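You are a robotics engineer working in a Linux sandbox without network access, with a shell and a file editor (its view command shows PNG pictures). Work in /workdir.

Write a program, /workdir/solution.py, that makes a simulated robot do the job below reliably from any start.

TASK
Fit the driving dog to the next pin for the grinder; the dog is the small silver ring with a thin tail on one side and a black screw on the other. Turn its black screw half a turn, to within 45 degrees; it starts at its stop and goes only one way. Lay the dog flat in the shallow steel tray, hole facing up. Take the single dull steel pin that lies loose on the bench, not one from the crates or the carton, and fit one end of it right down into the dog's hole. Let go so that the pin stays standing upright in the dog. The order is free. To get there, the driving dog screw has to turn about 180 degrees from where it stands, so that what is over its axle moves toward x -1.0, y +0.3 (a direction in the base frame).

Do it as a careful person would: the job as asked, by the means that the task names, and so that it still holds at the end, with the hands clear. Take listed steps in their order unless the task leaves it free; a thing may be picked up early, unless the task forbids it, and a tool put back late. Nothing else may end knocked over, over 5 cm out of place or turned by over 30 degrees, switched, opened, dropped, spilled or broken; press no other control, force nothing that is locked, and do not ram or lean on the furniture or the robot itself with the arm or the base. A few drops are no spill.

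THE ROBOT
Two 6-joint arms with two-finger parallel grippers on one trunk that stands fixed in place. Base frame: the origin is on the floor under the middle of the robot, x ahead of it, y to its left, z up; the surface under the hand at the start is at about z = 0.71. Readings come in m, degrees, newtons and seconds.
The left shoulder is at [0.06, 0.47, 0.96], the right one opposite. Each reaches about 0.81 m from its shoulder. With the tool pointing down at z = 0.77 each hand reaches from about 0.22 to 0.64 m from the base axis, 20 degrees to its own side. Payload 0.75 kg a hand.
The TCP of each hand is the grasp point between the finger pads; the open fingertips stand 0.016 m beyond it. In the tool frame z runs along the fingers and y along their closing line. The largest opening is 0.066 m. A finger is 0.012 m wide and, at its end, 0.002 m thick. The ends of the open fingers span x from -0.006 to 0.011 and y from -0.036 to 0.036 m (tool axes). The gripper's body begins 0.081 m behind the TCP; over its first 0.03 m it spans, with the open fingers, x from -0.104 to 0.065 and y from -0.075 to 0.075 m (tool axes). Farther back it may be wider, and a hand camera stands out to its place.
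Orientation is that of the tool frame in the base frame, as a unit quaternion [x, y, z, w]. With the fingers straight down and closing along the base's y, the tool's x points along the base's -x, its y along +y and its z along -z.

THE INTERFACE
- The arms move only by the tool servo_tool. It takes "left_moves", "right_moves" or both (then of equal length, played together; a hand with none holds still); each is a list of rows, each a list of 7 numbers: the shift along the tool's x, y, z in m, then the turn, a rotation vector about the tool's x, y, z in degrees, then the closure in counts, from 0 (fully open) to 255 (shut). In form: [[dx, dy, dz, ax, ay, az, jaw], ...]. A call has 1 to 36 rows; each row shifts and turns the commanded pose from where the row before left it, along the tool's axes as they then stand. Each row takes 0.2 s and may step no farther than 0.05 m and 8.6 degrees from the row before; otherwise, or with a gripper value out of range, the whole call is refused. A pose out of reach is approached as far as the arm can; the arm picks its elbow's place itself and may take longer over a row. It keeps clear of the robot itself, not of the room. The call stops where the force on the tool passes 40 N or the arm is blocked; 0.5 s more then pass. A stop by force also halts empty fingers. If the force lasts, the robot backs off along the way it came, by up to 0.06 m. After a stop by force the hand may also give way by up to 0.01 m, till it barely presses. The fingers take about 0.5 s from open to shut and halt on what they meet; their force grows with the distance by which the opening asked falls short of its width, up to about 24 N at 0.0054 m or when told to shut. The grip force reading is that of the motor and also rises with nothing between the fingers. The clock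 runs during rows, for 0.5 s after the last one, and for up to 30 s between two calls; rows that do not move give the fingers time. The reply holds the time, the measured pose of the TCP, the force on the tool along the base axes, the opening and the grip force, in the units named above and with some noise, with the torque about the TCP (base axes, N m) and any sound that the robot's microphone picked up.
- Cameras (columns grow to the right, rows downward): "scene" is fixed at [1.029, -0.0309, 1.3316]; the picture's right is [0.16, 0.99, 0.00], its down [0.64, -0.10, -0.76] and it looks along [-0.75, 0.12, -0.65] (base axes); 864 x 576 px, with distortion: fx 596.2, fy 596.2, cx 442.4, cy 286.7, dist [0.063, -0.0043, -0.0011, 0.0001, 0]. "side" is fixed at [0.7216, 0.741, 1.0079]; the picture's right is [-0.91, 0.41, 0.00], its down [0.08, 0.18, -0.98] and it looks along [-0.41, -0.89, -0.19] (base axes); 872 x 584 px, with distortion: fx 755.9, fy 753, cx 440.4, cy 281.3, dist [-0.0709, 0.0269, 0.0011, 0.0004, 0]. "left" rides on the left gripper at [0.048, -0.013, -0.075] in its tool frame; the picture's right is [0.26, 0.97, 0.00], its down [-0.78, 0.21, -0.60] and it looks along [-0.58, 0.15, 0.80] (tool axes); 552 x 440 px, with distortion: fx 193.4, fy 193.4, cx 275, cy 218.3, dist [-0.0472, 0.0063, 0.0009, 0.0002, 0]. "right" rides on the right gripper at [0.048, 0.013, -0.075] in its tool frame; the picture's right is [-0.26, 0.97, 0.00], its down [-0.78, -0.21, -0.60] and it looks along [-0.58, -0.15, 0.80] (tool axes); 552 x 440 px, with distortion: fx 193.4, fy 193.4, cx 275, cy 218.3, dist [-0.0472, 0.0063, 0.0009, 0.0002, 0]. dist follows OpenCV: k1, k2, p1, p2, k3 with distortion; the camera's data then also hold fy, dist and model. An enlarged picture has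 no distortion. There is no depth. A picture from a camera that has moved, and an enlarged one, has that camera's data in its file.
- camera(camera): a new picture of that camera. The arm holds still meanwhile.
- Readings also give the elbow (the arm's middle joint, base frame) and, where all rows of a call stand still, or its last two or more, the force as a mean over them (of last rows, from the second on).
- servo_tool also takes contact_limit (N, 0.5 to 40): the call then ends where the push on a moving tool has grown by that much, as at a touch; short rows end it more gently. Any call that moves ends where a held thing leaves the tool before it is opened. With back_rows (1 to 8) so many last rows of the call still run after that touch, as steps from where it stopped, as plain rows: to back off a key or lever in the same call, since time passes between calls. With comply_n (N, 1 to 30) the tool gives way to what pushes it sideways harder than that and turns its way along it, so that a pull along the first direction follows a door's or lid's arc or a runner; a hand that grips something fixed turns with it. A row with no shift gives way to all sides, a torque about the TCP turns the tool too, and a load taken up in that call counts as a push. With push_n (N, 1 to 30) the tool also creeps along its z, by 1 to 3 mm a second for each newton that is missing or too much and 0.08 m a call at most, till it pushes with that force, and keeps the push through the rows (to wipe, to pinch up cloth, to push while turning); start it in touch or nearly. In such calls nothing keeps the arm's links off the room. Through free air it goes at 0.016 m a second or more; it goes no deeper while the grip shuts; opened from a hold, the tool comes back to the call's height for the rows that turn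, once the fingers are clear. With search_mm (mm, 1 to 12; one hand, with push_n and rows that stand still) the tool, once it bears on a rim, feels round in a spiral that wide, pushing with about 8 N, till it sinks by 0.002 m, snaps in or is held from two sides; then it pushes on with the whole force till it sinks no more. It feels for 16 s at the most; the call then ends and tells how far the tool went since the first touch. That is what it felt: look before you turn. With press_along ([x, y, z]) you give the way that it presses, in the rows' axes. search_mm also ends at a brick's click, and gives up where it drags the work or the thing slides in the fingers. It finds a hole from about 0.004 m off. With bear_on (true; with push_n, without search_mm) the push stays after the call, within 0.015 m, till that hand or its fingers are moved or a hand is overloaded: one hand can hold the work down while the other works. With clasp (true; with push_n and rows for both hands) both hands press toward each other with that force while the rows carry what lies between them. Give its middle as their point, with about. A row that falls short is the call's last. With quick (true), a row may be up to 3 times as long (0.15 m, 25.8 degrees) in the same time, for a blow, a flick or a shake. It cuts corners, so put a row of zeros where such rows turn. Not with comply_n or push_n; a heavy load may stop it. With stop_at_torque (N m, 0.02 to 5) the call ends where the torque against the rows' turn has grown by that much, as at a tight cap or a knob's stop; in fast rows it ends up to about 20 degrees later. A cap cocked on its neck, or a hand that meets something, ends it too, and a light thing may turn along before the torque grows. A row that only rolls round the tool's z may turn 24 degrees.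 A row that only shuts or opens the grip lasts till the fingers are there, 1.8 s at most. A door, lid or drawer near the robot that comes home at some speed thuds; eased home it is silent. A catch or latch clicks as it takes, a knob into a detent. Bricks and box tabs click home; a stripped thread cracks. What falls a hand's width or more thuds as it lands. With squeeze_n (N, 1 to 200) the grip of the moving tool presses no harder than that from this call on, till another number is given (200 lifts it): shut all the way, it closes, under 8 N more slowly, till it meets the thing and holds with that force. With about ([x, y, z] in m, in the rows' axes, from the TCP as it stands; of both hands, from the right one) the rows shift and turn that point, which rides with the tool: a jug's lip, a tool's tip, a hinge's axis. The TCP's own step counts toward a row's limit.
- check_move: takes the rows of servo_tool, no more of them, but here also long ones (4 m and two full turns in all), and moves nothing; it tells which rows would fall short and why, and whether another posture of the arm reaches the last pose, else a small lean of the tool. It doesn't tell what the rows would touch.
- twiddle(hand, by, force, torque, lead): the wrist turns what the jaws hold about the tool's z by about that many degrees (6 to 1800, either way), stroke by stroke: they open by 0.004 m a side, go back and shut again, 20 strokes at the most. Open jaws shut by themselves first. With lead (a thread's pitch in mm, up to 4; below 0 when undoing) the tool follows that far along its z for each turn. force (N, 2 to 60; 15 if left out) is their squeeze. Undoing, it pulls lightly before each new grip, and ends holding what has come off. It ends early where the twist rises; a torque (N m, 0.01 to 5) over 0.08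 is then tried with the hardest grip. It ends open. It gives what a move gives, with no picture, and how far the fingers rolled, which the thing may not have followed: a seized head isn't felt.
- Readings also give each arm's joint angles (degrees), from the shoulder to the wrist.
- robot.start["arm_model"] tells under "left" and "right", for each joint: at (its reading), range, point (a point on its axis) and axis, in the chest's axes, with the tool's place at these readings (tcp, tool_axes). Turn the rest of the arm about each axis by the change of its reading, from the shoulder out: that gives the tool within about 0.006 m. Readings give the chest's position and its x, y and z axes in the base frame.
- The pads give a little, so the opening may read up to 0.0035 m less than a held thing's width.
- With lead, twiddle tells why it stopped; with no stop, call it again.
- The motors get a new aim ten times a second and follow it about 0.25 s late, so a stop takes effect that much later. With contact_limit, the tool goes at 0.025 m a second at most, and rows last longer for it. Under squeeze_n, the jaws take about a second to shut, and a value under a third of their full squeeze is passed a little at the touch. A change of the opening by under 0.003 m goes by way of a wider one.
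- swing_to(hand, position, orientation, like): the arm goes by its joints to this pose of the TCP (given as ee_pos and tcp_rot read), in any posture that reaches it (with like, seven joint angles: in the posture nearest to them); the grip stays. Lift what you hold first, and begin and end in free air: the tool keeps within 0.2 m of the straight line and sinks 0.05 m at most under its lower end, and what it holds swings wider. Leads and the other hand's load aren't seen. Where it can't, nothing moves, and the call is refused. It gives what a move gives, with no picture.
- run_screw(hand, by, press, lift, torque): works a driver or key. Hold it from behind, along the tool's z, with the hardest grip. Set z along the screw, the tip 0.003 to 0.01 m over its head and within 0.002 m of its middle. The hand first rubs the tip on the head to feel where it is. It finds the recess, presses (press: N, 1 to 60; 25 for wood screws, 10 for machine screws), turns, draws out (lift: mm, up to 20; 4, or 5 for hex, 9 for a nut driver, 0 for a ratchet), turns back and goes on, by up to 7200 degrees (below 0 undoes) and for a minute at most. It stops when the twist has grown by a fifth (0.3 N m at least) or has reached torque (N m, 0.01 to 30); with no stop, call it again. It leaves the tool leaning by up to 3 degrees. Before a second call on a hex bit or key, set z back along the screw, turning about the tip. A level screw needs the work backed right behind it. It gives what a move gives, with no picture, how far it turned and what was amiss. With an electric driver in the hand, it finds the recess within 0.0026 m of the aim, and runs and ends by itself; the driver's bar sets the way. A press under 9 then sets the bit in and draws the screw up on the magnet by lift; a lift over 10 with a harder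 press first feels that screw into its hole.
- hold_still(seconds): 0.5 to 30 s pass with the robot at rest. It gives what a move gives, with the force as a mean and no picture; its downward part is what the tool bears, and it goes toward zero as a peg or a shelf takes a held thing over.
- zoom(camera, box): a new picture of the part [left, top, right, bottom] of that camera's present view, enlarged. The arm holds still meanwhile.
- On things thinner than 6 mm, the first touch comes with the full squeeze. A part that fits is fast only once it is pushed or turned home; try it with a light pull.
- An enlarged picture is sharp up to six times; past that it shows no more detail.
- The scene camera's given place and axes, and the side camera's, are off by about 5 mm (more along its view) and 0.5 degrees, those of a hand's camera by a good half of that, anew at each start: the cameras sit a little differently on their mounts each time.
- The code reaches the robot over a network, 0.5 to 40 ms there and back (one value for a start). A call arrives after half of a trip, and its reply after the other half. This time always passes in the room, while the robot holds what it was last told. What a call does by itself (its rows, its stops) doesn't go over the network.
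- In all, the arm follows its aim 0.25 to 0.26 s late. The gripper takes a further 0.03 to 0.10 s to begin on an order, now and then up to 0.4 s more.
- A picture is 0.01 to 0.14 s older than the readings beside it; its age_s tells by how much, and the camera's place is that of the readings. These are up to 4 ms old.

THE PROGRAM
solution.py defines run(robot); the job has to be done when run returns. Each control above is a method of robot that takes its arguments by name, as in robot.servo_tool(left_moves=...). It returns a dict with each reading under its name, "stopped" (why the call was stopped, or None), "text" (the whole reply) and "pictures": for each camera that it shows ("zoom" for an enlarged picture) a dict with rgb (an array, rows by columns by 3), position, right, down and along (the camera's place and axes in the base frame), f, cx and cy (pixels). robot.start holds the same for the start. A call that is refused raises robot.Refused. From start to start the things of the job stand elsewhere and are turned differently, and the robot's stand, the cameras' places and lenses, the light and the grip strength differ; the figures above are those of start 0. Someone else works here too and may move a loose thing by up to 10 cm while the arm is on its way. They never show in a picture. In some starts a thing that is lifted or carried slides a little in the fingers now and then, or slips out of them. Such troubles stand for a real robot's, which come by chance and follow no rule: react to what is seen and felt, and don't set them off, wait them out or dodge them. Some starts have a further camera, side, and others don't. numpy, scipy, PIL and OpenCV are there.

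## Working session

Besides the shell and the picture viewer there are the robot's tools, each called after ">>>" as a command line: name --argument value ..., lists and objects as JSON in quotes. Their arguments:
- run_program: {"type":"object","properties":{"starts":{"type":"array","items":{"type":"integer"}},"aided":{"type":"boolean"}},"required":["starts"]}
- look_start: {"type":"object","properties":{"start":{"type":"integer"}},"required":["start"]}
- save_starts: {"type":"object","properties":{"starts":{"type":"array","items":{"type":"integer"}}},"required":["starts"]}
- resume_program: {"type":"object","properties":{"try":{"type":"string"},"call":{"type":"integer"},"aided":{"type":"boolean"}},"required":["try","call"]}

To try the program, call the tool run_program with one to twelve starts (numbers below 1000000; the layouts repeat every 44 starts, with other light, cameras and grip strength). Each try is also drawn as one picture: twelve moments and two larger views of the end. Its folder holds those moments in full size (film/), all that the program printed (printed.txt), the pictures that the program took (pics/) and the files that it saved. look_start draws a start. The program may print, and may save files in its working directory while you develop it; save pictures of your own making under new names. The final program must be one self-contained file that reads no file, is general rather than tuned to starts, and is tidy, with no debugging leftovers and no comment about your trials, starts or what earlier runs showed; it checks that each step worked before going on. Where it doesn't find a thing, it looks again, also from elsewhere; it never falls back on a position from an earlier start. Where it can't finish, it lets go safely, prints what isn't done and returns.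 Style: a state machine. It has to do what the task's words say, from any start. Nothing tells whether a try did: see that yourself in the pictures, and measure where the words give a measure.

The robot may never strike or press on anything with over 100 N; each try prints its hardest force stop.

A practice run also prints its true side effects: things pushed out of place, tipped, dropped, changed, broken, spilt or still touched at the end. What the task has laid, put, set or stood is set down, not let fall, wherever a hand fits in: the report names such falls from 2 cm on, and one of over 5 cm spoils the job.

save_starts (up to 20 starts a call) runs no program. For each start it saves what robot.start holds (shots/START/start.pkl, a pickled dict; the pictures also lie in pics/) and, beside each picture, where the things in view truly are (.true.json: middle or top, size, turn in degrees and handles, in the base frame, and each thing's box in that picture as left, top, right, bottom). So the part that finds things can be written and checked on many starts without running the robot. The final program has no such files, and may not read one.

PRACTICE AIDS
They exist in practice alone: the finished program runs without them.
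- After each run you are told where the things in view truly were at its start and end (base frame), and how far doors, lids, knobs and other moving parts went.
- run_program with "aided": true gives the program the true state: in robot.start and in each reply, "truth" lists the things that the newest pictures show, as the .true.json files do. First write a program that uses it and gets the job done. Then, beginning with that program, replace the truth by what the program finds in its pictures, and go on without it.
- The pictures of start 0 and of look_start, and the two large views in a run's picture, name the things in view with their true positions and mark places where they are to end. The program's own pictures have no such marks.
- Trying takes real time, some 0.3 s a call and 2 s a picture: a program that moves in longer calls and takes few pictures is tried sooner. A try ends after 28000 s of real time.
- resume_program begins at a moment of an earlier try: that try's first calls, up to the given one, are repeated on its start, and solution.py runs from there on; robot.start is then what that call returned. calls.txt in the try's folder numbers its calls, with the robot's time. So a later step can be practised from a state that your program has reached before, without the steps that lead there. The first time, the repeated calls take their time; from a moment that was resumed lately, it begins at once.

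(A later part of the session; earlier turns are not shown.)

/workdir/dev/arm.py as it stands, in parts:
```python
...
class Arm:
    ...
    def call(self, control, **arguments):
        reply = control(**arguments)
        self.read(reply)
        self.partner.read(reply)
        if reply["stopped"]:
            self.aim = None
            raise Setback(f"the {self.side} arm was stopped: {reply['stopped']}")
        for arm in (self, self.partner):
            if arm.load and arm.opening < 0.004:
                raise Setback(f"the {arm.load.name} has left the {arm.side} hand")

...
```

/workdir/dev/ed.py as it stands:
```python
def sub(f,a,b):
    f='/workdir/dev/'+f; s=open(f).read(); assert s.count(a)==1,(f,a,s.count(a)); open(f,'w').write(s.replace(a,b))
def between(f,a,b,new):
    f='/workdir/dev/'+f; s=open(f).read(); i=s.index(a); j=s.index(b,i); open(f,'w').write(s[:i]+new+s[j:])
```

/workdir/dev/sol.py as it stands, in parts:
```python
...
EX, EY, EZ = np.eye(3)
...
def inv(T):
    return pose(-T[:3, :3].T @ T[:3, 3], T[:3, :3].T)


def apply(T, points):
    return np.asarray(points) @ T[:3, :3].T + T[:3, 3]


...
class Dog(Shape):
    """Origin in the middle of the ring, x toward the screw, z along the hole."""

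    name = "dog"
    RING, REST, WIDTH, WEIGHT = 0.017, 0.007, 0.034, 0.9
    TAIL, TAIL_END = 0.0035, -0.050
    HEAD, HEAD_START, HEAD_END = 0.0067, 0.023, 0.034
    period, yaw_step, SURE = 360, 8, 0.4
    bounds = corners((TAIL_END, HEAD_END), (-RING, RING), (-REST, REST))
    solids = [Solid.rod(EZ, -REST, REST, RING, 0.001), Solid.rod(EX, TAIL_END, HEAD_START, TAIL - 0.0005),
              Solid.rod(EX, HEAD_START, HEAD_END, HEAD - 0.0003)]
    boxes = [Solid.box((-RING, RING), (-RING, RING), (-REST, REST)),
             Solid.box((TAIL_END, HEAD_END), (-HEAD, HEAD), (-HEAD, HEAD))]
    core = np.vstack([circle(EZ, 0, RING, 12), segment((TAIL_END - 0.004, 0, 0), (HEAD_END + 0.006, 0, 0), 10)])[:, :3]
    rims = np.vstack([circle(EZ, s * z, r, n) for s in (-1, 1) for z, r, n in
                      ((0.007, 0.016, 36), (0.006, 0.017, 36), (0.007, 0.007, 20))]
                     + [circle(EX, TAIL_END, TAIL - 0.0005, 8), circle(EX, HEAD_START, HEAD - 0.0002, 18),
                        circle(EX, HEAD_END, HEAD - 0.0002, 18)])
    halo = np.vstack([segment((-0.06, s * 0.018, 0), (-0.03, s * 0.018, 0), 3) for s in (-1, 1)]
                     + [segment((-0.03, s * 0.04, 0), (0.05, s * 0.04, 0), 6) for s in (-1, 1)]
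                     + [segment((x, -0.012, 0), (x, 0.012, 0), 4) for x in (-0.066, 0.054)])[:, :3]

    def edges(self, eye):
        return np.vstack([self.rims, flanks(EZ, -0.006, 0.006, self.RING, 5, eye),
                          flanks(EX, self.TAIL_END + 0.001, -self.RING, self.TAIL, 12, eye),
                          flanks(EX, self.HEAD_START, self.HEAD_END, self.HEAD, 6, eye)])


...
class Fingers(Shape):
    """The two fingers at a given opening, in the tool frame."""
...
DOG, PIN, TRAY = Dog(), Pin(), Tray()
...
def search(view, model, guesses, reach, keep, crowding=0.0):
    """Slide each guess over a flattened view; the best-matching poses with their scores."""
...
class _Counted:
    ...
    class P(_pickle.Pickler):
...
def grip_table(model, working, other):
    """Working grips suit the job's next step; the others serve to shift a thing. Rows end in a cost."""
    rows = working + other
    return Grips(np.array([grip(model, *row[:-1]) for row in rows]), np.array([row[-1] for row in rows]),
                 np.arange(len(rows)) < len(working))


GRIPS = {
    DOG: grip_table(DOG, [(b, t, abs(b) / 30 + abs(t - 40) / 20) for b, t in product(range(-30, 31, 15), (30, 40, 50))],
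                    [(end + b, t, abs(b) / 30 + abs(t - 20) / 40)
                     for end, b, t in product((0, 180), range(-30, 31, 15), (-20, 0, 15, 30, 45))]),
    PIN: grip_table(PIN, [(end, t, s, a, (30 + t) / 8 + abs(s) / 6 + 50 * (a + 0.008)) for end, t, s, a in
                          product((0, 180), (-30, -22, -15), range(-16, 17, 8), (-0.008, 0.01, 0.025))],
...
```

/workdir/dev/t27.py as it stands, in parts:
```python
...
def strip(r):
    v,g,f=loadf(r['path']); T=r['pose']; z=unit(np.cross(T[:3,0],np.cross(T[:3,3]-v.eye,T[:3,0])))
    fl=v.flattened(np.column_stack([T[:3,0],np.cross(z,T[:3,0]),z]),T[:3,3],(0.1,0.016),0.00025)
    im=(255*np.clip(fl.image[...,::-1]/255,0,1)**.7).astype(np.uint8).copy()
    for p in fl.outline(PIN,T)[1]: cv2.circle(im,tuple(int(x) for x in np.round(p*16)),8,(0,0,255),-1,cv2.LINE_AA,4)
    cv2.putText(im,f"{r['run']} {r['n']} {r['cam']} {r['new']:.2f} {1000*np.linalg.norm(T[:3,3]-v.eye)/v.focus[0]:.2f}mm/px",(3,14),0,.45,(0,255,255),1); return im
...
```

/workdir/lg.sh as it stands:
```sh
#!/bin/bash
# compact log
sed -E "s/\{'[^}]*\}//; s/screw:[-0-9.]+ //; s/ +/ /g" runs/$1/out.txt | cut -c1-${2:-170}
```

View /workdir/runs/048_start97/film.png

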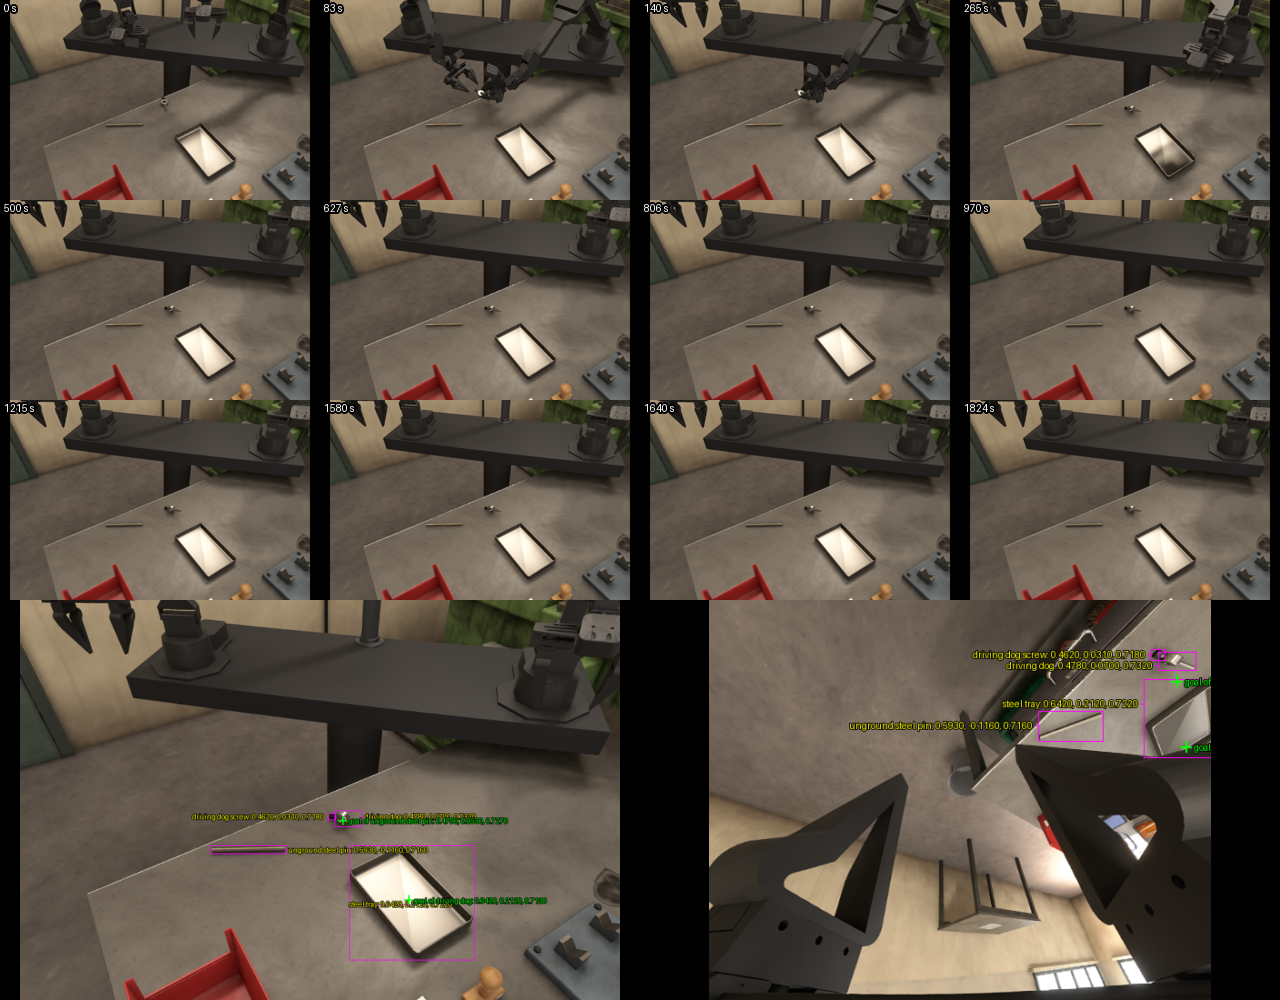

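```bash
cd /workdir; for r in runs/04[1-8]_*; do awk -v r=$(basename $r) '/^==/{st=$2; held=($0 !~ /\[0.06[0-9]*, 0.06[0-9]*\]/)} /^ +at /{held=1} /\] (left|right) (dog|pin) q/{ if(held && st!="TURN_SCREW") print r,st,$0}' $r/out.txt 2>/dev/null; done | python3 -c "
import sys,re,numpy as np
for l in sys.stdin:
    if 'AIM_PIN' in l and ' dog ' in l: continue
    o=np.array(re.search(r'off \[(.*)\]',l).group(1).split(),float)
    if (np.linalg.norm(o[:3])>3.5 or np.linalg.norm(o[3:])>4): print(re.sub(' +',' ',l.strip()))
" | head -50
```

```text
045_start22 LAY_DOG [21] left dog q=0.72 seen=0.92 off [ 0.2 -0.1 -3.9 0.1 0.1 3. ]
045_start26 AIM_PIN [30] right pin q=0.61 seen=0.88 off [ 3.7 0.5 -1.6 -0.3 2.4 -0.2]
046_start29 GRIP [10] right dog q=0.78 seen=0.93 off [-0.1 0.3 -1.4 -0.2 0.4 5. ]
046_start29 LAY_DOG [27] right dog q=0.73 seen=1.00 off [-0.2 0.9 0.8 0.1 -0.3 5.4]
046_start30 SET_ASIDE [26] right pin q=0.69 seen=0.96 off [-4. 1.4 -0.4 0.4 1.1 0.1]
046_start38 LAY_DOG [33] left dog q=0.64 seen=0.93 off [-0. 0. -4.1 0. -0.1 -3.3]
046_start38 AIM_PIN [42] right pin q=0.63 seen=0.74 off [ 2.7 2.9 -1.8 -0.3 0.5 0.1]
048_start96 SET_ASIDE [28] right pin q=0.59 seen=0.43 off [ 0.3 -3.1 -7.3 -2. -5.4 2.1]
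048_start96 SET_ASIDE [29] right pin q=0.46 seen=0.97 off [-0.5 3.3 1.1 -0.5 -1.3 -2.2]
```

```bash
cd /workdir; cp -r dev dev_bak4; cd dev; grep -n "WIDTH" *.py | grep -v "^sol\|^t[0-9]\|^exp\|^arm0\|^tplan" | cut -c1-150; python3 - <<'EOF'
from ed import *
sub('shapes.py','RING, REST, WIDTH, WEIGHT = 0.017, 0.007, 0.034, 0.9','RING, REST, WIDTH, WEIGHT = 0.017, 0.007, 0.007, 0.9')
between('plan.py','    DOG: grip_table(DOG,','    PIN: grip_table','''    DOG: grip_table(DOG, [(0, t, s, -0.03, (s / 12) ** 2 + abs(t - 40) / 20)
                          for t, s in product((20, 30, 40, 50), range(-24, 25, 8))],
                    [(end, t, s, a, (s / 12) ** 2 + abs(t - 20) / 40) for (end, a, t), s in
                     product(((0, -0.03, 10), (0, -0.034, 0), (0, -0.038, -15), (180, 0.03, -20), (180, 0.034, 0), (180, 0.038, 15), (180, 0.042, 30)), range(-24, 25, 8))]),
''')
EOF
python3 build.py stop=LINE_UP; python3 - <<'EOF'
from sol import *
g=GRIPS[DOG]
for T,w in zip(g.poses,g.working):
    r=[]
    for o in (0.005,0.017):
        F=Fingers(o); pts=np.vstack([np.linspace(a,b,30) for a,b in zip(F.TIP,F.KNEE)]); P=apply(T,np.vstack([apply(s,pts) for s in F.sides]))
        d=np.hypot(np.maximum(np.hypot(P[:,0],P[:,1])-0.017,0),np.maximum(abs(P[:,2])-0.007,0))
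        r+=[d.min()*1000,(P[:,2].min()+0.007)*1000]
    L=apply(inv(T),np.outer(np.linspace(-0.05,-0.017,100),EX)); s=(0.016-L[:,2])/0.044
    ins=(s>0)&(L[:,0]>-0.0013-0.0157*s)&(L[:,0]<0.0085+0.0093*s)
    if abs(T[2,1])<0.01 or T[2,1]>0.39: print(w,T[:3,2],np.round(r,1),'contact',ins.sum()*0.33,'depth',1000*(0.016-L[ins,2]).max(initial=0).round(4))
EOF
```

```text
job.py:125:        if not arm.grips(model.WIDTH):
job.py:231:        arm.set_opening(model.WIDTH + SPARE)
job.py:295:                if holder.grips(DOG.WIDTH):
plan.py:17:    return raised(T, 0.0012 - model.REST - apply(T, Fingers(model.WIDTH).skin())[:, 2].min())
plan.py:114:        return self.rate(arm, approach(tools), model.WIDTH + SPARE, self.obstacles(model))
plan.py:117:        return self.rate(arm, approach(tools)[..., ::-1, :, :], model.WIDTH + SPARE, self.obstacles(model))
plan.py:129:        cost, joints = self.rate(arm, courses, PIN.WIDTH + SPARE, self.obstacles(PIN, DOG), steady=40)
plan.py:219:        cost, joints = self.rate(holder, dogs[:, None] @ inv(holder.grasp), DOG.WIDTH, self.obstacles())
shapes.py:83:    RING, REST, WIDTH, WEIGHT = 0.017, 0.007, 0.034, 0.9
shapes.py:111:    HALF, REST, WIDTH, WEIGHT = 0.075, 0.006, 0.012, 1.3
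True [ 0.34  0.   -0.94] [7.1 1.2 8.4 1.2] contact 12.540000000000001 depth 6.4
True [ 0.34  0.38 -0.86] [ 7.   1.6  7.6 -0.8] contact 11.88 depth 5.4
True [ 0.5   0.   -0.87] [6.3 1.2 7.6 1.2] contact 13.200000000000001 depth 7.4
True [ 0.5   0.35 -0.79] [ 6.2  1.6  6.9 -0.8] contact 12.870000000000001 depth 6.4
True [ 0.64  0.   -0.77] [5.7 1.2 7.  1.2] contact 13.530000000000001 depth 8.8
True [ 0.64  0.31 -0.7 ] [ 5.6  1.6  6.5 -0.8] contact 12.21 depth 7.8
True [ 0.77  0.   -0.64] [5.3 1.2 6.7 1.2] contact 15.180000000000001 depth 11.700000000000001
True [ 0.77  0.26 -0.59] [ 5.2  1.6  6.2 -0.8] contact 13.200000000000001 depth 10.200000000000001
False [ 0.17  0.   -0.98] [6.4 1.2 8.  1.2] contact 12.21 depth 5.8999999999999995
False [ 0.17  0.4  -0.9 ] [ 6.5  1.6  8.1 -0.8] contact 11.88 depth 4.8999999999999995
False [ 0.  0. -1.] [ 8.5  1.2 10.   1.2] contact 12.870000000000001 depth 5.6
False [ 0.    0.41 -0.91] [ 8.9  1.6 10.5 -0.8] contact 12.21 depth 4.5
False [-0.26  0.   -0.97] [ 8.8  1.2 10.3  1.2] contact 13.200000000000001 depth 6.6
False [-0.26  0.39 -0.88] [ 8.9  1.6 10.2 -0.8] contact 12.540000000000001 depth 5.4
False [ 0.34 -0.   -0.94] [5.  1.2 6.4 1.2] contact 13.530000000000001 depth 7.0
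False [ 0.34 -0.38 -0.86] [ 4.9  1.6  5.6 -0.8] contact 12.870000000000001 depth 5.8
False [-0.  0. -1.] [8.4 1.2 9.8 1.2] contact 12.870000000000001 depth 5.6
False [-0.   -0.41 -0.91] [ 8.6  1.6 10.  -0.8] contact 12.21 depth 4.5
False [-0.26  0.   -0.97] [ 9.7  1.2 11.   1.2] contact 12.540000000000001 depth 6.1000000000000005
False [-0.26 -0.39 -0.88] [ 9.9  1.6 11.1 -0.8] contact 11.88 depth 5.2
False [-0.5   0.   -0.87] [ 9.1  1.2 10.5  1.2] contact 13.200000000000001 depth 7.4
False [-0.5  -0.35 -0.79] [ 9.   1.6  9.7 -0.8] contact 12.870000000000001 depth 6.4
```

```bash
cd /workdir/dev; sed -i 's/arm.load and arm.opening < 0.004/arm.load and arm.opening < 0.002/' arm.py job.py; python3 build.py stop=AIM_PIN
```

```text
(no output)
```

>>> run_program --starts '[95,42,97,43]' --aided true

```text
start 95: the program ran to its end; ended at 180 s after 75 calls; force stops 0; side effects: blank is still touched; picture: runs/049_start95/film.png
truly, at the start (base frame, m): driving dog screw middle [0.418, 0.019, 0.717], turned to 0.0 degrees (shut 0.0, open 450.0); driving dog middle [0.386, -0.013, 0.717], turned 45.0 degrees; steel tray top [0.596, 0.0, 0.713], turned -107.0 degrees; unground steel pin middle [0.382, -0.183, 0.716], turned 44.0 degrees; driving dog bore top [0.398, -0.001, 0.71], turned 25.0 degrees; steel tray middle [0.596, 0.0, 0.722], turned -107.0 degrees; red reject bin middle [0.63, -0.39, 0.772], turned -90.0 degrees
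truly, at the end (base frame, m): driving dog screw middle [0.57, 0.003, 0.721], turned to 180.0 degrees (shut 0.0, open 450.0); driving dog middle [0.559, -0.041, 0.721], turned 75.0 degrees; steel tray top [0.596, 0.0, 0.713], turned -107.0 degrees; unground steel pin middle [0.382, -0.182, 0.755], turned 44.0 degrees; driving dog bore top [0.563, -0.025, 0.714], turned 55.0 degrees; steel tray middle [0.596, 0.0, 0.722], turned -107.0 degrees; red reject bin middle [0.63, -0.39, 0.772], turned -90.0 degrees; index card middle [0.74, -0.16, 0.711], turned -90.0 degrees; rubber stamp middle [0.75, -0.02, 0.749], turned 90.0 degrees; grey pin crate middle [0.668, 0.739, 0.858], turned 97.0 degrees
truly, parts that move: driving dog screw turns from 0 (shut) to 450 (open) degrees: 0 at the start, 0 to 180 on the way, 180 at the end; supplies drawer slides from 0 (shut) to 300 (open) mm: 0 at the start, 0 to 0 on the way, 0 at the end; comparator arm turns from 0 (shut) to 100 (open) degrees: 100 at the start, 100 to 100 on the way, 100 at the end; screw tip slides from 0 (shut) to 1 (open) mm: 0.5 at the start, 0.5 to 0.5 on the way, 0.5 at the end

start 42: the program ran to its end; ended at 240 s after 103 calls; force stops 0; side effects: blank is still touched; picture: runs/049_start42/film.png
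truly, at the start (base frame, m): driving dog screw middle [0.322, 0.029, 0.717], turned to 0.0 degrees (shut 0.0, open 450.0); driving dog middle [0.317, -0.015, 0.717], turned 85.0 degrees; steel tray top [0.562, -0.05, 0.713], turned -5.0 degrees; unground steel pin middle [0.32, -0.18, 0.716], turned 143.0 degrees; driving dog bore top [0.319, 0.001, 0.71], turned 65.0 degrees; steel tray middle [0.562, -0.05, 0.722], turned -5.0 degrees; tool drawer middle [0.415, -0.1, 0.607], slid to 0.0 (shut 0.0, open 0.3)
truly, at the end (base frame, m): driving dog screw middle [0.572, -0.043, 0.721], turned to 180.1 degrees (shut 0.0, open 450.0); driving dog middle [0.528, -0.051, 0.721], turned 10.0 degrees; steel tray top [0.562, -0.05, 0.713], turned -5.0 degrees; unground steel pin middle [0.321, -0.179, 0.757], turned 142.0 degrees; driving dog bore top [0.544, -0.048, 0.714], turned -10.0 degrees; tool drawer middle [0.415, -0.1, 0.607], slid to 0.0 (shut 0.0, open 0.3); steel tray middle [0.562, -0.05, 0.722], turned -5.0 degrees; red reject bin middle [0.63, -0.39, 0.772], turned -90.0 degrees; index card middle [0.74, -0.16, 0.711], turned -90.0 degrees
truly, parts that move: driving dog screw turns from 0 (shut) to 450 (open) degrees: 0 at the start, 0 to 180.1 on the way, 180.1 at the end; tool drawer slides from 0 (shut) to 300 (open) mm: 0 at the start, 0 to 0 on the way, 0 at the end; supplies drawer slides from 0 (shut) to 300 (open) mm: 0 at the start, 0 to 0 on the way, 0 at the end; screw tip slides from 0 (shut) to 1 (open) mm: 0.5 at the start, 0.5 to 0.5 on the way, 0.5 at the end
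OFFER_SCREW: the right arm was stopped: stopped in row 20 (right hand): the held thing left the tool; the commanded pose is now the measured one

start 97: the program ran to its end; ended at 405 s after 155 calls; force stops 1, the hardest at 40 N; side effects: none; picture: runs/049_start97/film.png
truly, at the start (base frame, m): driving dog screw middle [0.402, 0.004, 0.717], turned to 0.0 degrees (shut 0.0, open 450.0); driving dog middle [0.443, 0.021, 0.717], turned -157.0 degrees; steel tray top [0.642, 0.212, 0.713], turned -136.0 degrees; unground steel pin middle [0.593, -0.116, 0.716], turned -75.0 degrees; driving dog bore top [0.428, 0.015, 0.71], turned -177.0 degrees; hex key set middle [0.445, 0.035, 0.598], turned 135.0 degrees; flat screwdriver middle [0.601, -0.049, 0.599], turned 132.0 degrees; masking tape middle [0.262, 0.247, 0.596], turned 135.0 degrees; tool drawer middle [0.612, 0.046, 0.607], slid to 0.0 (shut 0.0, open 0.3); steel tray middle [0.642, 0.212, 0.722], turned -136.0 degrees
truly, at the end (base frame, m): driving dog screw middle [0.45, 0.001, 0.717], turned to 0.0 degrees (shut 0.0, open 450.0); driving dog middle [0.458, 0.045, 0.717], turned -101.0 degrees; steel tray top [0.642, 0.212, 0.713], turned -136.0 degrees; unground steel pin middle [0.593, -0.116, 0.716], turned -75.0 degrees; driving dog bore top [0.455, 0.029, 0.71], turned -121.0 degrees; comparator arm middle [0.771, 0.601, 0.867], turned to 100.0 degrees (shut 0.0, open 100.0); steel tray middle [0.642, 0.212, 0.722], turned -136.0 degrees
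truly, parts that move: driving dog screw turns from 0 (shut) to 450 (open) degrees: 0 at the start, 0 to 0 on the way, 0 at the end; tool drawer slides from 0 (shut) to 300 (open) mm: 0 at the start, 0 to 0 on the way, 0 at the end; supplies drawer slides from 0 (shut) to 300 (open) mm: 0 at the start, 0 to 0 on the way, 0 at the end; comparator arm turns from 0 (shut) to 100 (open) degrees: 100 at the start, 100 to 100 on the way, 100 at the end
TURN_SCREW: the free hand's camera doesn't show the screw
TURN_SCREW: the free hand's camera doesn't show the screw
TURN_SCREW: the free hand's camera doesn't show the screw
TURN_SCREW: the free hand's camera doesn't show the screw
TURN_SCREW: the fingers missed the screw's head
TURN_SCREW: the right arm was stopped: stopped in row 6 (right hand): the force on the tool passed its limit at 40 N (the readings are from after the stop); the commanded pose is now the measured one
TURN_SCREW: the free hand's camera doesn't show the screw
TURN_SCREW: the free hand's camera doesn't show the screw
Stopped. Not done: turning the screw, laying the dog in the tray, standing the pin in the dog

start 43: the program ran to its end; ended at 200 s after 85 calls; force stops 0; side effects: blank is still touched; picture: runs/049_start43/film.png
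truly, at the start (base frame, m): driving dog screw middle [0.407, 0.121, 0.717], turned to 0.0 degrees (shut 0.0, open 450.0); driving dog middle [0.396, 0.077, 0.717], turned 76.0 degrees; steel tray top [0.552, 0.067, 0.713], turned 15.0 degrees; unground steel pin middle [0.294, -0.099, 0.716], turned 124.0 degrees; driving dog bore top [0.4, 0.093, 0.71], turned 56.0 degrees; supplies drawer middle [0.415, 0.35, 0.607], slid to 0.0 (shut 0.0, open 0.3); steel tray middle [0.552, 0.067, 0.722], turned 15.0 degrees; tool drawer middle [0.415, -0.15, 0.607], slid to 0.0 (shut 0.0, open 0.3)
truly, at the end (base frame, m): driving dog screw middle [0.548, 0.03, 0.721], turned to 179.9 degrees (shut 0.0, open 450.0); driving dog middle [0.509, 0.052, 0.721], turned -28.0 degrees; steel tray top [0.552, 0.067, 0.713], turned 15.0 degrees; unground steel pin middle [0.294, -0.1, 0.756], turned 123.0 degrees; driving dog bore top [0.523, 0.044, 0.714], turned -48.0 degrees; tool drawer middle [0.415, -0.15, 0.607], slid to 0.0 (shut 0.0, open 0.3); steel tray middle [0.552, 0.067, 0.722], turned 15.0 degrees; ground steel pin middle [0.685, 0.568, 0.822], turned -173.0 degrees; ground steel pin middle [0.684, 0.58, 0.822], turned -173.0 degrees; ground steel pin middle [0.684, 0.592, 0.822], turned -173.0 degrees; ground steel pin middle [0.682, 0.605, 0.822], turned -173.0 degrees; ground steel pin middle [0.68, 0.617, 0.822], turned -173.0 degrees; ground steel pin middle [0.681, 0.629, 0.822], turned -173.0 degrees; ground steel pin middle [0.68, 0.642, 0.822], turned 7.0 degrees; ground steel pin middle [0.677, 0.654, 0.822], turned -173.0 degrees; grey pin crate middle [0.668, 0.689, 0.858], turned 97.0 degrees
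truly, parts that move: driving dog screw turns from 0 (shut) to 450 (open) degrees: 0 at the start, 0 to 179.9 on the way, 179.9 at the end; supplies drawer slides from 0 (shut) to 300 (open) mm: 0 at the start, 0 to 0 on the way, 0 at the end; tool drawer slides from 0 (shut) to 300 (open) mm: 0 at the start, 0 to 0 on the way, 0 at the end; screw tip slides from 0 (shut) to 1 (open) mm: 0.5 at the start, 0.5 to 0.5 on the way, 0.5 at the end; comparator plunger slides from 0 (shut) to 5 (open) mm: -0 at the start, -0 to -0 on the way, -0 at the end; comparator arm turns from 0 (shut) to 100 (open) degrees: 100 at the start, 100 to 100 on the way, 100 at the end
```

```bash
cd /workdir; for s in 95 42 97 43; do echo "## $s"; ./lg.sh 049_start$s 150 | sed -E 's/ pin:.*//' | grep -v "sight\|candidate\|travel\|scene\|fingers\|tray\|CHOOSE\|REACH" | head -34; done
```

```text
## 95
== PREPARE c=0 t=0 {} [0.066, 0.066] dog:[0.386, -0.013, 0.717],y45.0,t0,0.71
== SURVEY c=2 t=0 {} [0.066, 0.066] dog:[0.386, -0.013, 0.717],y45.0,t0,0.71
 pick right dog True 6.5 [ 62.65 32.47 102.35 -41.67 23.46 50.77] [ 0.5 -0.12 -0.86] [-32.33 1.26 12.98]
 [8] right dog q=0.57 seen=1.00 off [-3.9 -1.1 -0.7 -2. -1.2 3.4]
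== GRIP c=13 t=41 [0.066, 0.066] dog:[0.386, -0.013, 0.717],y45.0,t0,0.71
 [9] right dog q=0.59 seen=0.69 off [ 0.2 -0.4 -0.3 0. -0. 0.1]
 at [-0.72 -1.03 -1.38 -0.12 0.19 -0. ]
 [10] right dog q=0.60 seen=0.14 off [ 0.2 0.4 2.1 0.8 -3. 0.9]
== OFFER_SCREW c=22 t=56 [0.066, 0.0058] dog:[0.387, -0.012, 0.76],y45.0,t6,0.75
 [11] right dog q=0.58 seen=0.15 off [ 0.1 0.1 2.2 3.1 -1.6 0.1]
 meeting [418.59 -1.11 758. ] [-0. 0.91 0.42]
== TURN_SCREW c=25 t=64 [0.066, 0.0058] dog:[0.416, -0.019, 0.75],y90.0,t27,0.728
 [12] left dog q=0.62 seen=1.00 off [ 8.1 -2.4 3.5 1.9 -4.2 -1.7]
 [13] left dog q=0.67 seen=0.99 off [-0.1 0.7 1. 0. -0.5 -0.2]
 [14] left dog q=0.52 seen=1.00 off [ 0.4 -0.1 0.6 0. -0.1 0.1]
 [15] left dog q=0.53 seen=1.00 off [-0.4 0. 0.1 -0. -0.1 0. ]
 turned 44.9 0.0112 0.0058 dog:[0.418, -0.018, 0.753],y90.0,t27,0.73
 turned 89.7 0.0112 0.0058 dog:[0.418, -0.018, 0.753],y90.0,t27,0.73
 turned 135.0 0.0112 0.0058 dog:[0.418, -0.018, 0.753],y89.0,t27,0.73
 turned 180.0 0.0112 0.0058 dog:[0.418, -0.017, 0.754],y89.0,t27,0.731
== LAY_DOG c=49 t=120 [0.066, 0.0058] dog:[0.418, -0.017, 0.754],y89.0,t27,0.731
 [16] right dog q=0.60 seen=0.15 off [-0. 0. 2.2 3. -1.6 0.2]
 berth [-35. 24. -15.] 6.0324962003113405e-15
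 [18] right dog q=0.49 seen=0.16 off [ 2. 1.1 -0.5 1.3 -0.1 -0.7]
 [19] right dog q=0.60 seen=0.14 off [ 1.5 1.3 1.3 3.5 -2.1 0. ]
 put [ 0.28 0.43 2.25 0.29 -0.03 -0.32]
 [20] right dog q=0.64 seen=0.97 off [-1.2 0.2 1.6 -0.4 -0. 2.6]
 pick right pin True 8.5 [42.64 48.94 66.21 -2.08 87.23 -4.8 ] [-0.37 0. -0.93] [-2.31 0. 10.52]
 [21] right pin q=0.68 seen=1.00 off [-1.8 0. -0.1 0.5 -0.6 -0.2]
== GRIP c=68 t=167 [0.066, 0.066] dog:[0.559, -0.041, 0.721],y75.0,t0,0.714
 [22] right pin q=0.64 seen=1.00 off [-0.1 -0.7 0. 0.5 -0.5 -0.1]
 at [ 0.42 -0.14 -0.37 -0.22 0.12 -0.17]
 [23] right pin q=0.80 seen=0.83 off [-1.2 -0.8 -0.3 1.1 -1.1 -0.1]
## 42
== PREPARE c=0 t=0 {} [0.066, 0.066] dog:[0.317, -0.015, 0.717],y85.0,t0,0.71
== SURVEY c=2 t=0 {} [0.066, 0.066] dog:[0.317, -0.015, 0.717],y85.0,t0,0.71
 pick right dog True 5.1 [ 54.3 30.56 100.53 20.01 33.39 -42.69] [ 0.34 0. -0.94] [-30.73 0. 12.33]
 [8] right dog q=0.71 seen=1.00 off [ 3.8 -4.7 5.6 1.1 -0.1 -1.9]
== GRIP c=13 t=41 [0.066, 0.066] dog:[0.317, -0.015, 0.717],y85.0,t0,0.71
 [9] right dog q=0.72 seen=0.66 off [ 0.2 -0.5 -0.1 0.3 0. -0.2]
 at [ 1.13 1.2 0.63 0.3 -0. -0.23]
 [10] right dog q=0.61 seen=0.12 off [-1. 1.4 0.4 1. -0.1 -0.3]
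== OFFER_SCREW c=22 t=56 [0.066, 0.0055] dog:[0.316, -0.015, 0.758],y85.0,t0,0.751
SETBACK OFFER_SCREW the right arm was stopped: stopped in row 20 (right hand): the held thing left the tool; the commanded pose is now the measured on
== RECOVER c=24 t=62 [0.066, 0.0] dog:[0.332, -0.023, 0.717],y87.0,t0,0.71
== SURVEY c=28 t=68 [0.066, 0.0659] dog:[0.332, -0.023, 0.717],y87.0,t0,0.71
 pick right dog True 4.7 [ 46.74 27.9 110.48 51.13 25.19 -79.55] [ 0.5 0. -0.87] [-32.33 0. 12.48]
 [12] right dog q=0.70 seen=1.00 off [ 0.5 0.1 0.3 0.2 0.1 -0.3]
== GRIP c=33 t=78 [0.066, 0.0659] dog:[0.332, -0.023, 0.717],y87.0,t0,0.71
 [13] right dog q=0.65 seen=0.71 off [-0. -0.1 -0.4 0.3 0.1 -0.2]
 at [-0.71 0.12 -0.34 0.07 0.28 -0.2 ]
 [14] right dog q=0.64 seen=0.11 off [ 1.3 2.1 -0.6 0.3 0.1 0.2]
== OFFER_SCREW c=42 t=93 [0.066, 0.0055] dog:[0.332, -0.022, 0.757],y88.0,t0,0.75
 [15] right dog q=0.66 seen=0.12 off [ 1.4 0.5 -0.1 1.3 -0.1 -0. ]
 meeting [359.34 0.44 761.39] [-0.01 0.91 0.42]
== TURN_SCREW c=45 t=101 [0.066, 0.0055] dog:[0.364, -0.015, 0.754],y90.0,t25,0.734
 [16] left dog q=0.77 seen=1.00 off [ 7.9 -0.7 -3. 0.6 -0.6 -0.7]
 [17] left dog q=0.79 seen=0.99 off [ 0.4 -0.3 0.9 -0. -0. -0. ]
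 [18] left dog q=0.66 seen=1.00 off [ 0.3 0.1 0.5 -0.1 -0.1 0.1]
 [19] left dog q=0.64 seen=1.00 off [-0.2 0.1 0.5 -0.1 -0.1 0.1]
 turned 45.3 0.0112 0.0055 dog:[0.364, -0.016, 0.755],y90.0,t25,0.735
 turned 89.8 0.0112 0.0055 dog:[0.364, -0.016, 0.755],y90.0,t24,0.735
 turned 135.0 0.0112 0.0055 dog:[0.364, -0.016, 0.755],y90.0,t24,0.735
 turned 179.9 0.0112 0.0055 dog:[0.364, -0.016, 0.756],y90.0,t24,0.735
== LAY_DOG c=73 t=166 [0.066, 0.0055] dog:[0.364, -0.015, 0.756],y90.0,t24,0.736
 [20] right dog q=0.67 seen=0.12 off [ 1.5 0.8 -0.4 0.8 0.1 -0. ]
 berth [ 17.5 -0. -15. ] -165.00000000000003
 [22] right dog q=0.67 seen=0.11 off [ 1. -1. -0.6 -0.3 -1.1 0.3]
## 97
== PREPARE c=0 t=0 {} [0.0659, 0.0659] dog:[0.443, 0.021, 0.717],y-157.0,t0,0.71
== SURVEY c=2 t=0 {} [0.0659, 0.0659] dog:[0.443, 0.021, 0.717],y-157.0,t0,0.71
 pick left dog True 9.0 [ 35.97 56.07 52.53 28.75 69.9 -131.26] [ 0.34 0.26 -0.9 ] [-30.73 -2.57 12.96]
 [8] left dog q=0.78 seen=1.00 off [-3.9 0.3 1.2 -0.4 0. -0.2]
== GRIP c=14 t=45 [0.0659, 0.0659] dog:[0.443, 0.021, 0.717],y-157.0,t0,0.71
 [9] left dog q=0.77 seen=0.71 off [-0.6 -0.6 0.1 -0.3 0.3 -0.1]
 at [ 0.16 -0.08 -1.07 0.29 -0.24 -0.04]
 [10] left dog q=0.46 seen=0.26 off [ 0.7 -2.5 0.5 -0.4 2.5 0.8]
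== OFFER_SCREW c=23 t=61 [0.0058, 0.0659] dog:[0.442, 0.022, 0.757],y-160.0,t20,0.74
 [11] left dog q=0.43 seen=0.24 off [ 2.1 -4.4 -2.6 0.3 0.1 0.5]
 meeting [419.91 -0.49 759.01] [-0.31 -0.85 0.42]
== TURN_SCREW c=26 t=69 [0.0058, 0.0659] dog:[0.427, 0.014, 0.754],y-114.0,t39,0.725
 [12] right dog q=0.35 seen=1.00 off [57.3 3.5 0.4 8.6 -1.8 -3.8]
SETBACK TURN_SCREW the free hand's camera doesn't show the screw 
== RECOVER c=29 t=78 [0.0058, 0.0659] dog:[0.427, 0.014, 0.755],y-114.0,t39,0.726
== SURVEY c=30 t=83 [0.0058, 0.0659] dog:[0.428, 0.014, 0.767],y-115.0,t39,0.738
== OFFER_SCREW c=30 t=83 [0.0058, 0.0659] dog:[0.428, 0.014, 0.767],y-115.0,t39,0.738
 [13] left dog q=0.44 seen=0.19 off [ 0.8 -3.2 -3.3 1.9 -0.9 -0.9]
 meeting [418.46 -0.02 756.7 ] [-0.31 -0.85 0.42]
== TURN_SCREW c=35 t=94 [0.0058, 0.0659] dog:[0.426, 0.015, 0.752],y-114.0,t39,0.723
 [14] right dog q=0.34 seen=1.00 off [ 16.3 -41.6 12.7 9.1 -2.7 1.1]
SETBACK TURN_SCREW the free hand's camera doesn't show the screw 
== RECOVER c=38 t=104 [0.0058, 0.0659] dog:[0.426, 0.014, 0.753],y-114.0,t39,0.724
== SURVEY c=39 t=108 [0.0058, 0.0659] dog:[0.426, 0.015, 0.766],y-114.0,t38,0.737
== OFFER_SCREW c=39 t=108 [0.0058, 0.0659] dog:[0.426, 0.015, 0.766],y-114.0,t38,0.737
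 [15] left dog q=0.44 seen=0.27 off [ 5.1 -4.7 -3.4 2.7 1.6 4.4]
 meeting [478.87 0.68 756.75] [-0.31 -0.85 0.42]
== TURN_SCREW c=44 t=119 [0.0058, 0.0659] dog:[0.486, 0.015, 0.752],y-114.0,t38,0.723
 [16] right dog q=0.60 seen=1.00 off [ 40.8 -25. 23.2 15.9 -5.3 2.1]
 [17] right dog q=0.18 seen=1.00 off [-19.1 3.4 1.7 0.9 0.6 -0. ]
SETBACK TURN_SCREW the free hand's camera doesn't show the screw 
== RECOVER c=53 t=140 [0.0058, 0.0659] dog:[0.487, 0.015, 0.755],y-114.0,t38,0.726
== SURVEY c=54 t=143 [0.0058, 0.0659] dog:[0.488, 0.015, 0.766],y-114.0,t38,0.737
== OFFER_SCREW c=54 t=143 [0.0058, 0.0659] dog:[0.488, 0.015, 0.766],y-114.0,t38,0.737
## 43
== PREPARE c=0 t=0 {} [0.066, 0.066] dog:[0.396, 0.077, 0.717],y76.0,t0,0.71
== SURVEY c=2 t=0 {} [0.066, 0.066] dog:[0.396, 0.077, 0.717],y76.0,t0,0.71
 pick left dog True 5.7 [ 61.09 53.55 56.77 -20.87 81.4 142.35] [ 0.34 -0.13 -0.93] [-30.73 1.3 12.83]
 [8] left dog q=0.61 seen=1.00 off [5.5 3. 2.6 0.9 0.1 0.4]
== GRIP c=13 t=40 [0.066, 0.066] dog:[0.396, 0.077, 0.717],y76.0,t0,0.71
 [9] left dog q=0.65 seen=0.71 off [ 0.7 -0.1 -0.6 0.7 -0.2 -0. ]
 at [-0.42 0.94 -0.76 0.22 0.01 -0.01]
 [10] left dog q=0.58 seen=0.22 off [ 0.9 0.7 1.5 4.9 -2. 1. ]
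== OFFER_SCREW c=22 t=55 [0.0055, 0.066] dog:[0.397, 0.076, 0.76],y76.0,t9,0.748
 [11] left dog q=0.60 seen=0.18 off [-0.2 -1.8 -0.4 -1.6 1.2 -0.6]
 meeting [357.6 0.24 759.28] [ 0.28 -0.77 0.57]
== TURN_SCREW c=26 t=69 [0.0055, 0.066] dog:[0.342, 0.013, 0.75],y-70.0,t37,0.723
 [12] right dog q=0.51 seen=1.00 off [-20.1 0.5 -6.7 -4.8 3.8 -1.9]
 [13] right dog q=0.55 seen=1.00 off [ 2.1 0.2 2.8 0.1 0.3 -0.3]
 [14] right dog q=0.44 seen=1.00 off [ 0.3 -0.9 1.2 -0. -0.1 0.1]
 [15] right dog q=0.46 seen=1.00 off [ 0.1 0.6 0.8 0. -0. 0. ]
 turned 44.6 0.0113 0.0055 dog:[0.343, 0.012, 0.754],y-70.0,t37,0.726
 turned 89.8 0.0113 0.0055 dog:[0.343, 0.011, 0.754],y-70.0,t37,0.726
 turned 134.7 0.0113 0.0055 dog:[0.343, 0.012, 0.754],y-70.0,t38,0.727
 turned 179.5 0.0113 0.0055 dog:[0.343, 0.012, 0.755],y-70.0,t38,0.727
== LAY_DOG c=55 t=136 [0.0055, 0.066] dog:[0.343, 0.012, 0.755],y-70.0,t38,0.727
 [16] left dog q=0.56 seen=0.19 off [-0.4 -1.5 -0.2 -1.8 1.2 -0.7]
 berth [-35. -12. -15.] -45.00000000000001
 [18] left dog q=0.70 seen=0.19 off [ 0.9 -1.6 -1.2 -3.2 -0.4 0.3]
 [19] left dog q=0.69 seen=0.18 off [ 0.9 -1.6 -1.2 -3.3 -0.4 0.4]
 put [ 2.59 -1.91 2.47 -0.08 -0.34 -0.03]
 [20] left dog q=0.68 seen=1.00 off [-0.1 -1.6 -0.2 -0.3 0.1 1.5]
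 pick right pin True 8.1 [ 39.76 30.76 106.45 39.61 48.48 64.6 ] [ 0.5 -0. -0.87] [ 1.33 -0. 9.71]
 [21] right pin q=0.70 seen=1.00 off [-9. -4.8 -6. -0.1 -0.1 2.9]
== GRIP c=78 t=188 [0.066, 0.066] dog:[0.509, 0.052, 0.721],y-28.0,t0,0.714
 [22] right pin q=0.68 seen=1.00 off [-0.3 0.1 0.3 -0.4 -0.3 0.1]
 at [ 0.13 -0.11 -0.33 -0.17 0.15 0.28]
 [23] right pin q=0.71 seen=0.92 off [-0.8 0.5 0.1 -1. -0.7 -0.2]
```

```bash
cd /workdir/runs; for s in 0 7 10 34; do for r in *_start$s; do echo -n "$r:calls=$(wc -l < $r/calls.txt),slips=$(grep -c 'left the tool' $r/printed.txt),lay=$(grep -c 'LAY_DOG' $r/out.txt 2>/dev/null)  "; done; echo; done; cat ../dev/exp10.py; cat ../dev/exp9.py
```

```text
004_start0:calls=10,slips=0,lay=  005_start0:calls=59,slips=0,lay=  006_start0:calls=23,slips=0,lay=  007_start0:calls=26,slips=0,lay=  022_start0:calls=118,slips=0,lay=  025_start0:calls=74,slips=0,lay=1  026_start0:calls=94,slips=0,lay=1  034_start0:calls=112,slips=0,lay=0  035_start0:calls=166,slips=0,lay=0  036_start0:calls=211,slips=1,lay=1  037_start0:calls=225,slips=0,lay=0  
008_start7:calls=160,slips=0,lay=0  009_start7:calls=8,slips=0,lay=0  010_start7:calls=19,slips=0,lay=0  011_start7:calls=45,slips=0,lay=0  012_start7:calls=117,slips=0,lay=0  013_start7:calls=80,slips=0,lay=0  014_start7:calls=58,slips=0,lay=0  015_start7:calls=69,slips=0,lay=0  016_start7:calls=79,slips=0,lay=0  017_start7:calls=211,slips=0,lay=0  018_start7:calls=107,slips=0,lay=0  019_start7:calls=238,slips=0,lay=0  020_start7:calls=97,slips=0,lay=0  021_start7:calls=106,slips=0,lay=0  022_start7:calls=118,slips=0,lay=  023_start7:calls=173,slips=0,lay=0  025_start7:calls=190,slips=2,lay=2  
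038_start10:calls=134,slips=1,lay=1  039_start10:calls=24,slips=1,lay=  040_start10:calls=24,slips=1,lay=  041_start10:calls=25,slips=0,lay=0  042_start10:calls=25,slips=0,lay=0  043_start10:calls=23,slips=0,lay=0  044_start10:calls=25,slips=0,lay=0  
046_start34:calls=161,slips=1,lay=3  
from job import *
def experiment(job, state):
    arm = job.holder
    arm.jaw = 131
    r = arm.robot.servo_tool(**{arm.side + "_moves": [[0, 0, 0, 0, 0, 0, arm.jaw]]})
    print(r[arm.side + "_opening"], r[arm.side + "_grasp_force"], truth_text(r.get("truth"))[:70])
    try:
        job.offer_screw()
    except Setback as e:
        print(e)
    print(arm.opening, arm.reply[arm.side + "_grasp_force"], truth_text(arm.reply.get("truth"))[:70])
def experiment(job, state):
    arm = job.holder
    if hasattr(job, "way"): job.bearing, job.mouth = job.way[0], flat(*job.world.hole, job.way[1])
    def now():
        t = truth_text(arm.reply.get("truth"))
        return "(%.1f %.1f %.1f/%.0f)" % (*job.foot, 1000 * float(t[t.rfind(",") + 1:]) - 728)
    rng = np.random.default_rng(1)
    for again in range(6):
        job.line_up()
        e = rng.normal(0, 0.5, 2)
        arm.settle(job.standing((-3 + e[0], e[1], 4), LEAN)); log = [now()]
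        arm.line(job.standing((-3 + e[0], e[1], 0.5), LEAN), free=False); log.append(now())
        def rub(a, b, lean, press):
            arm.rub(job.standing((a + e[0], b + e[1], job.foot[2]), lean), press); log.append(now())
        for a, b in ((-2.5, 0), (-1.5, 0), (-0.5, 0), (0.5, 0), (-0.5, 0.8), (-0.5, -0.8), (1.5, 0), (-0.5, 1.5), (-0.5, -1.5)):
            rub(a, b, LEAN, PRESS[0])
            if job.foot[2] < -3.5: break
        log.append("\n      |")
        for lean in (10, 6, 3, 1, 0, -1.5, 1.5, 0):
            rub(0, 0, lean, PRESS[1])
            if job.foot[2] < -13 or job.foot[2] > -1.5: break
        trace("#", e, *log)
        arm.line(raised(arm.pose, (20 - job.foot[2]) / 1000), free=False)
        job.eyes.look(arm.partner.side, DOG)
PRESS = (1.5, 2.5)
```

```bash
cd /workdir/runs; for n in 039 040 041 042 043 044; do echo "## $n"; sed -n '/^def experiment/,/^def run/p' ${n}_start10/solution.py | grep -v "print\|try:\|except\|^def\|^$" | cut -c1-200; cut -c1-200 ${n}_start10/printed.txt; tail -4 ${n}_start10/calls.txt | tr '\n' ';'; echo; done; sed -n 20,24p 038_start10/calls.txt
```

```text
## 039
    arm = job.holder
    r = arm.robot.servo_tool(**{arm.side + "_moves": [[0, 0, 0, 0, 0, 0, 255]], "squeeze_n": SQ})
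        job.offer_screw()
SQ = 7
0.0335 8.0
the right arm was stopped: stopped in row 17 (right hand): the held thing left the tool; the commanded pose is now the measured one
[0.36 0.   0.76] 89.65315872592643 0.0169 screw:0.1 dog:[0.316, 0.005, 0.717],y53.0,t180,0.71 pin:[0.429, -0.178
21 42.6 s zoom;22 43.9 s servo_tool;23 44.8 s swing_to;24 48.6 s servo_tool;
## 040
    arm = job.holder
    r = arm.robot.servo_tool(**{arm.side + "_moves": [[0, 0, 0, 0, 0, 0, 255]], "squeeze_n": SQ})
        job.offer_screw()
SQ = 3
0.0335 5.2
the right arm was stopped: stopped in row 17 (right hand): the held thing left the tool; the commanded pose is now the measured one
[0.36 0.   0.76] 89.91421109566718 0.0148 screw:0.0 dog:[0.334, 0.016, 0.732],y59.0,t90,0.706 pin:[0.429, -0.178
21 42.6 s zoom;22 43.9 s servo_tool;23 44.9 s swing_to;24 48.6 s servo_tool;
## 041
    arm = job.holder
    arm.set_opening(0.0333)
        job.offer_screw()
0.0338 0.0 screw:0.0 dog:[0.267, 0.034, 0.717],y76.0,t0,0.71 pin:[0.429, -0.178, 
[0.36 0.   0.76] 89.95982313186754 0.0338 screw:0.0 dog:[0.267, 0.034, 0.717],y76.0,t0,0.71 pin:[0.429, -0.178, 
22 43.8 s servo_tool;23 44.7 s swing_to;24 48.9 s servo_tool;25 48.9 s zoom;
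## 042
    Job.seize = seize
    arm = job.pick.arm
        job.grip()
        job.offer_screw()
BITE = 0.002
0.0335 4.5
0.0335 screw:0.0 dog:[0.268, 0.034, 0.758],y76.0,t0,0.751 pin:[0.42
0.0335 screw:0.0 dog:[0.29, -0.013, 0.752],y70.0,t25,0.732 pin:[0.4
22 43.3 s zoom;23 44.8 s swing_to;24 50.8 s servo_tool;25 50.8 s zoom;
## 043
    Job.seize = seize
    arm = job.pick.arm
        job.grip()
        job.travel(arm, np.array([38., 54, 86, -94, -56, 31]))
BITE = 0.002
0.0335 5.1
0.0335 screw:0.0 dog:[0.266, 0.033, 0.759],y76.0,t0,0.752 pin:[0.42
0.0335 screw:0.0 dog:[0.358, -0.015, 0.749],y87.0,t25,0.728 pin:[0.
20 42.0 s servo_tool;21 42.0 s zoom;22 43.7 s swing_to;23 47.9 s servo_tool;
## 044
    arm = job.holder
    arm.jaw = 131
    r = arm.robot.servo_tool(**{arm.side + "_moves": [[0, 0, 0, 0, 0, 0, arm.jaw]]})
        job.offer_screw()
0.0335 5.2 screw:0.0 dog:[0.267, 0.034, 0.759],y76.0,t0,0.752 pin:[0.429, -0.178,
0.0335 5.5 screw:0.0 dog:[0.354, -0.015, 0.752],y90.0,t25,0.731 pin:[0.429, -0.17
22 43.9 s servo_tool;23 44.8 s swing_to;24 49.0 s servo_tool;25 49.0 s zoom;
20 42.6 s servo_tool
21 42.6 s zoom
22 44.1 s swing_to
23 47.9 s servo_tool
24 48.6 s swing_to
```

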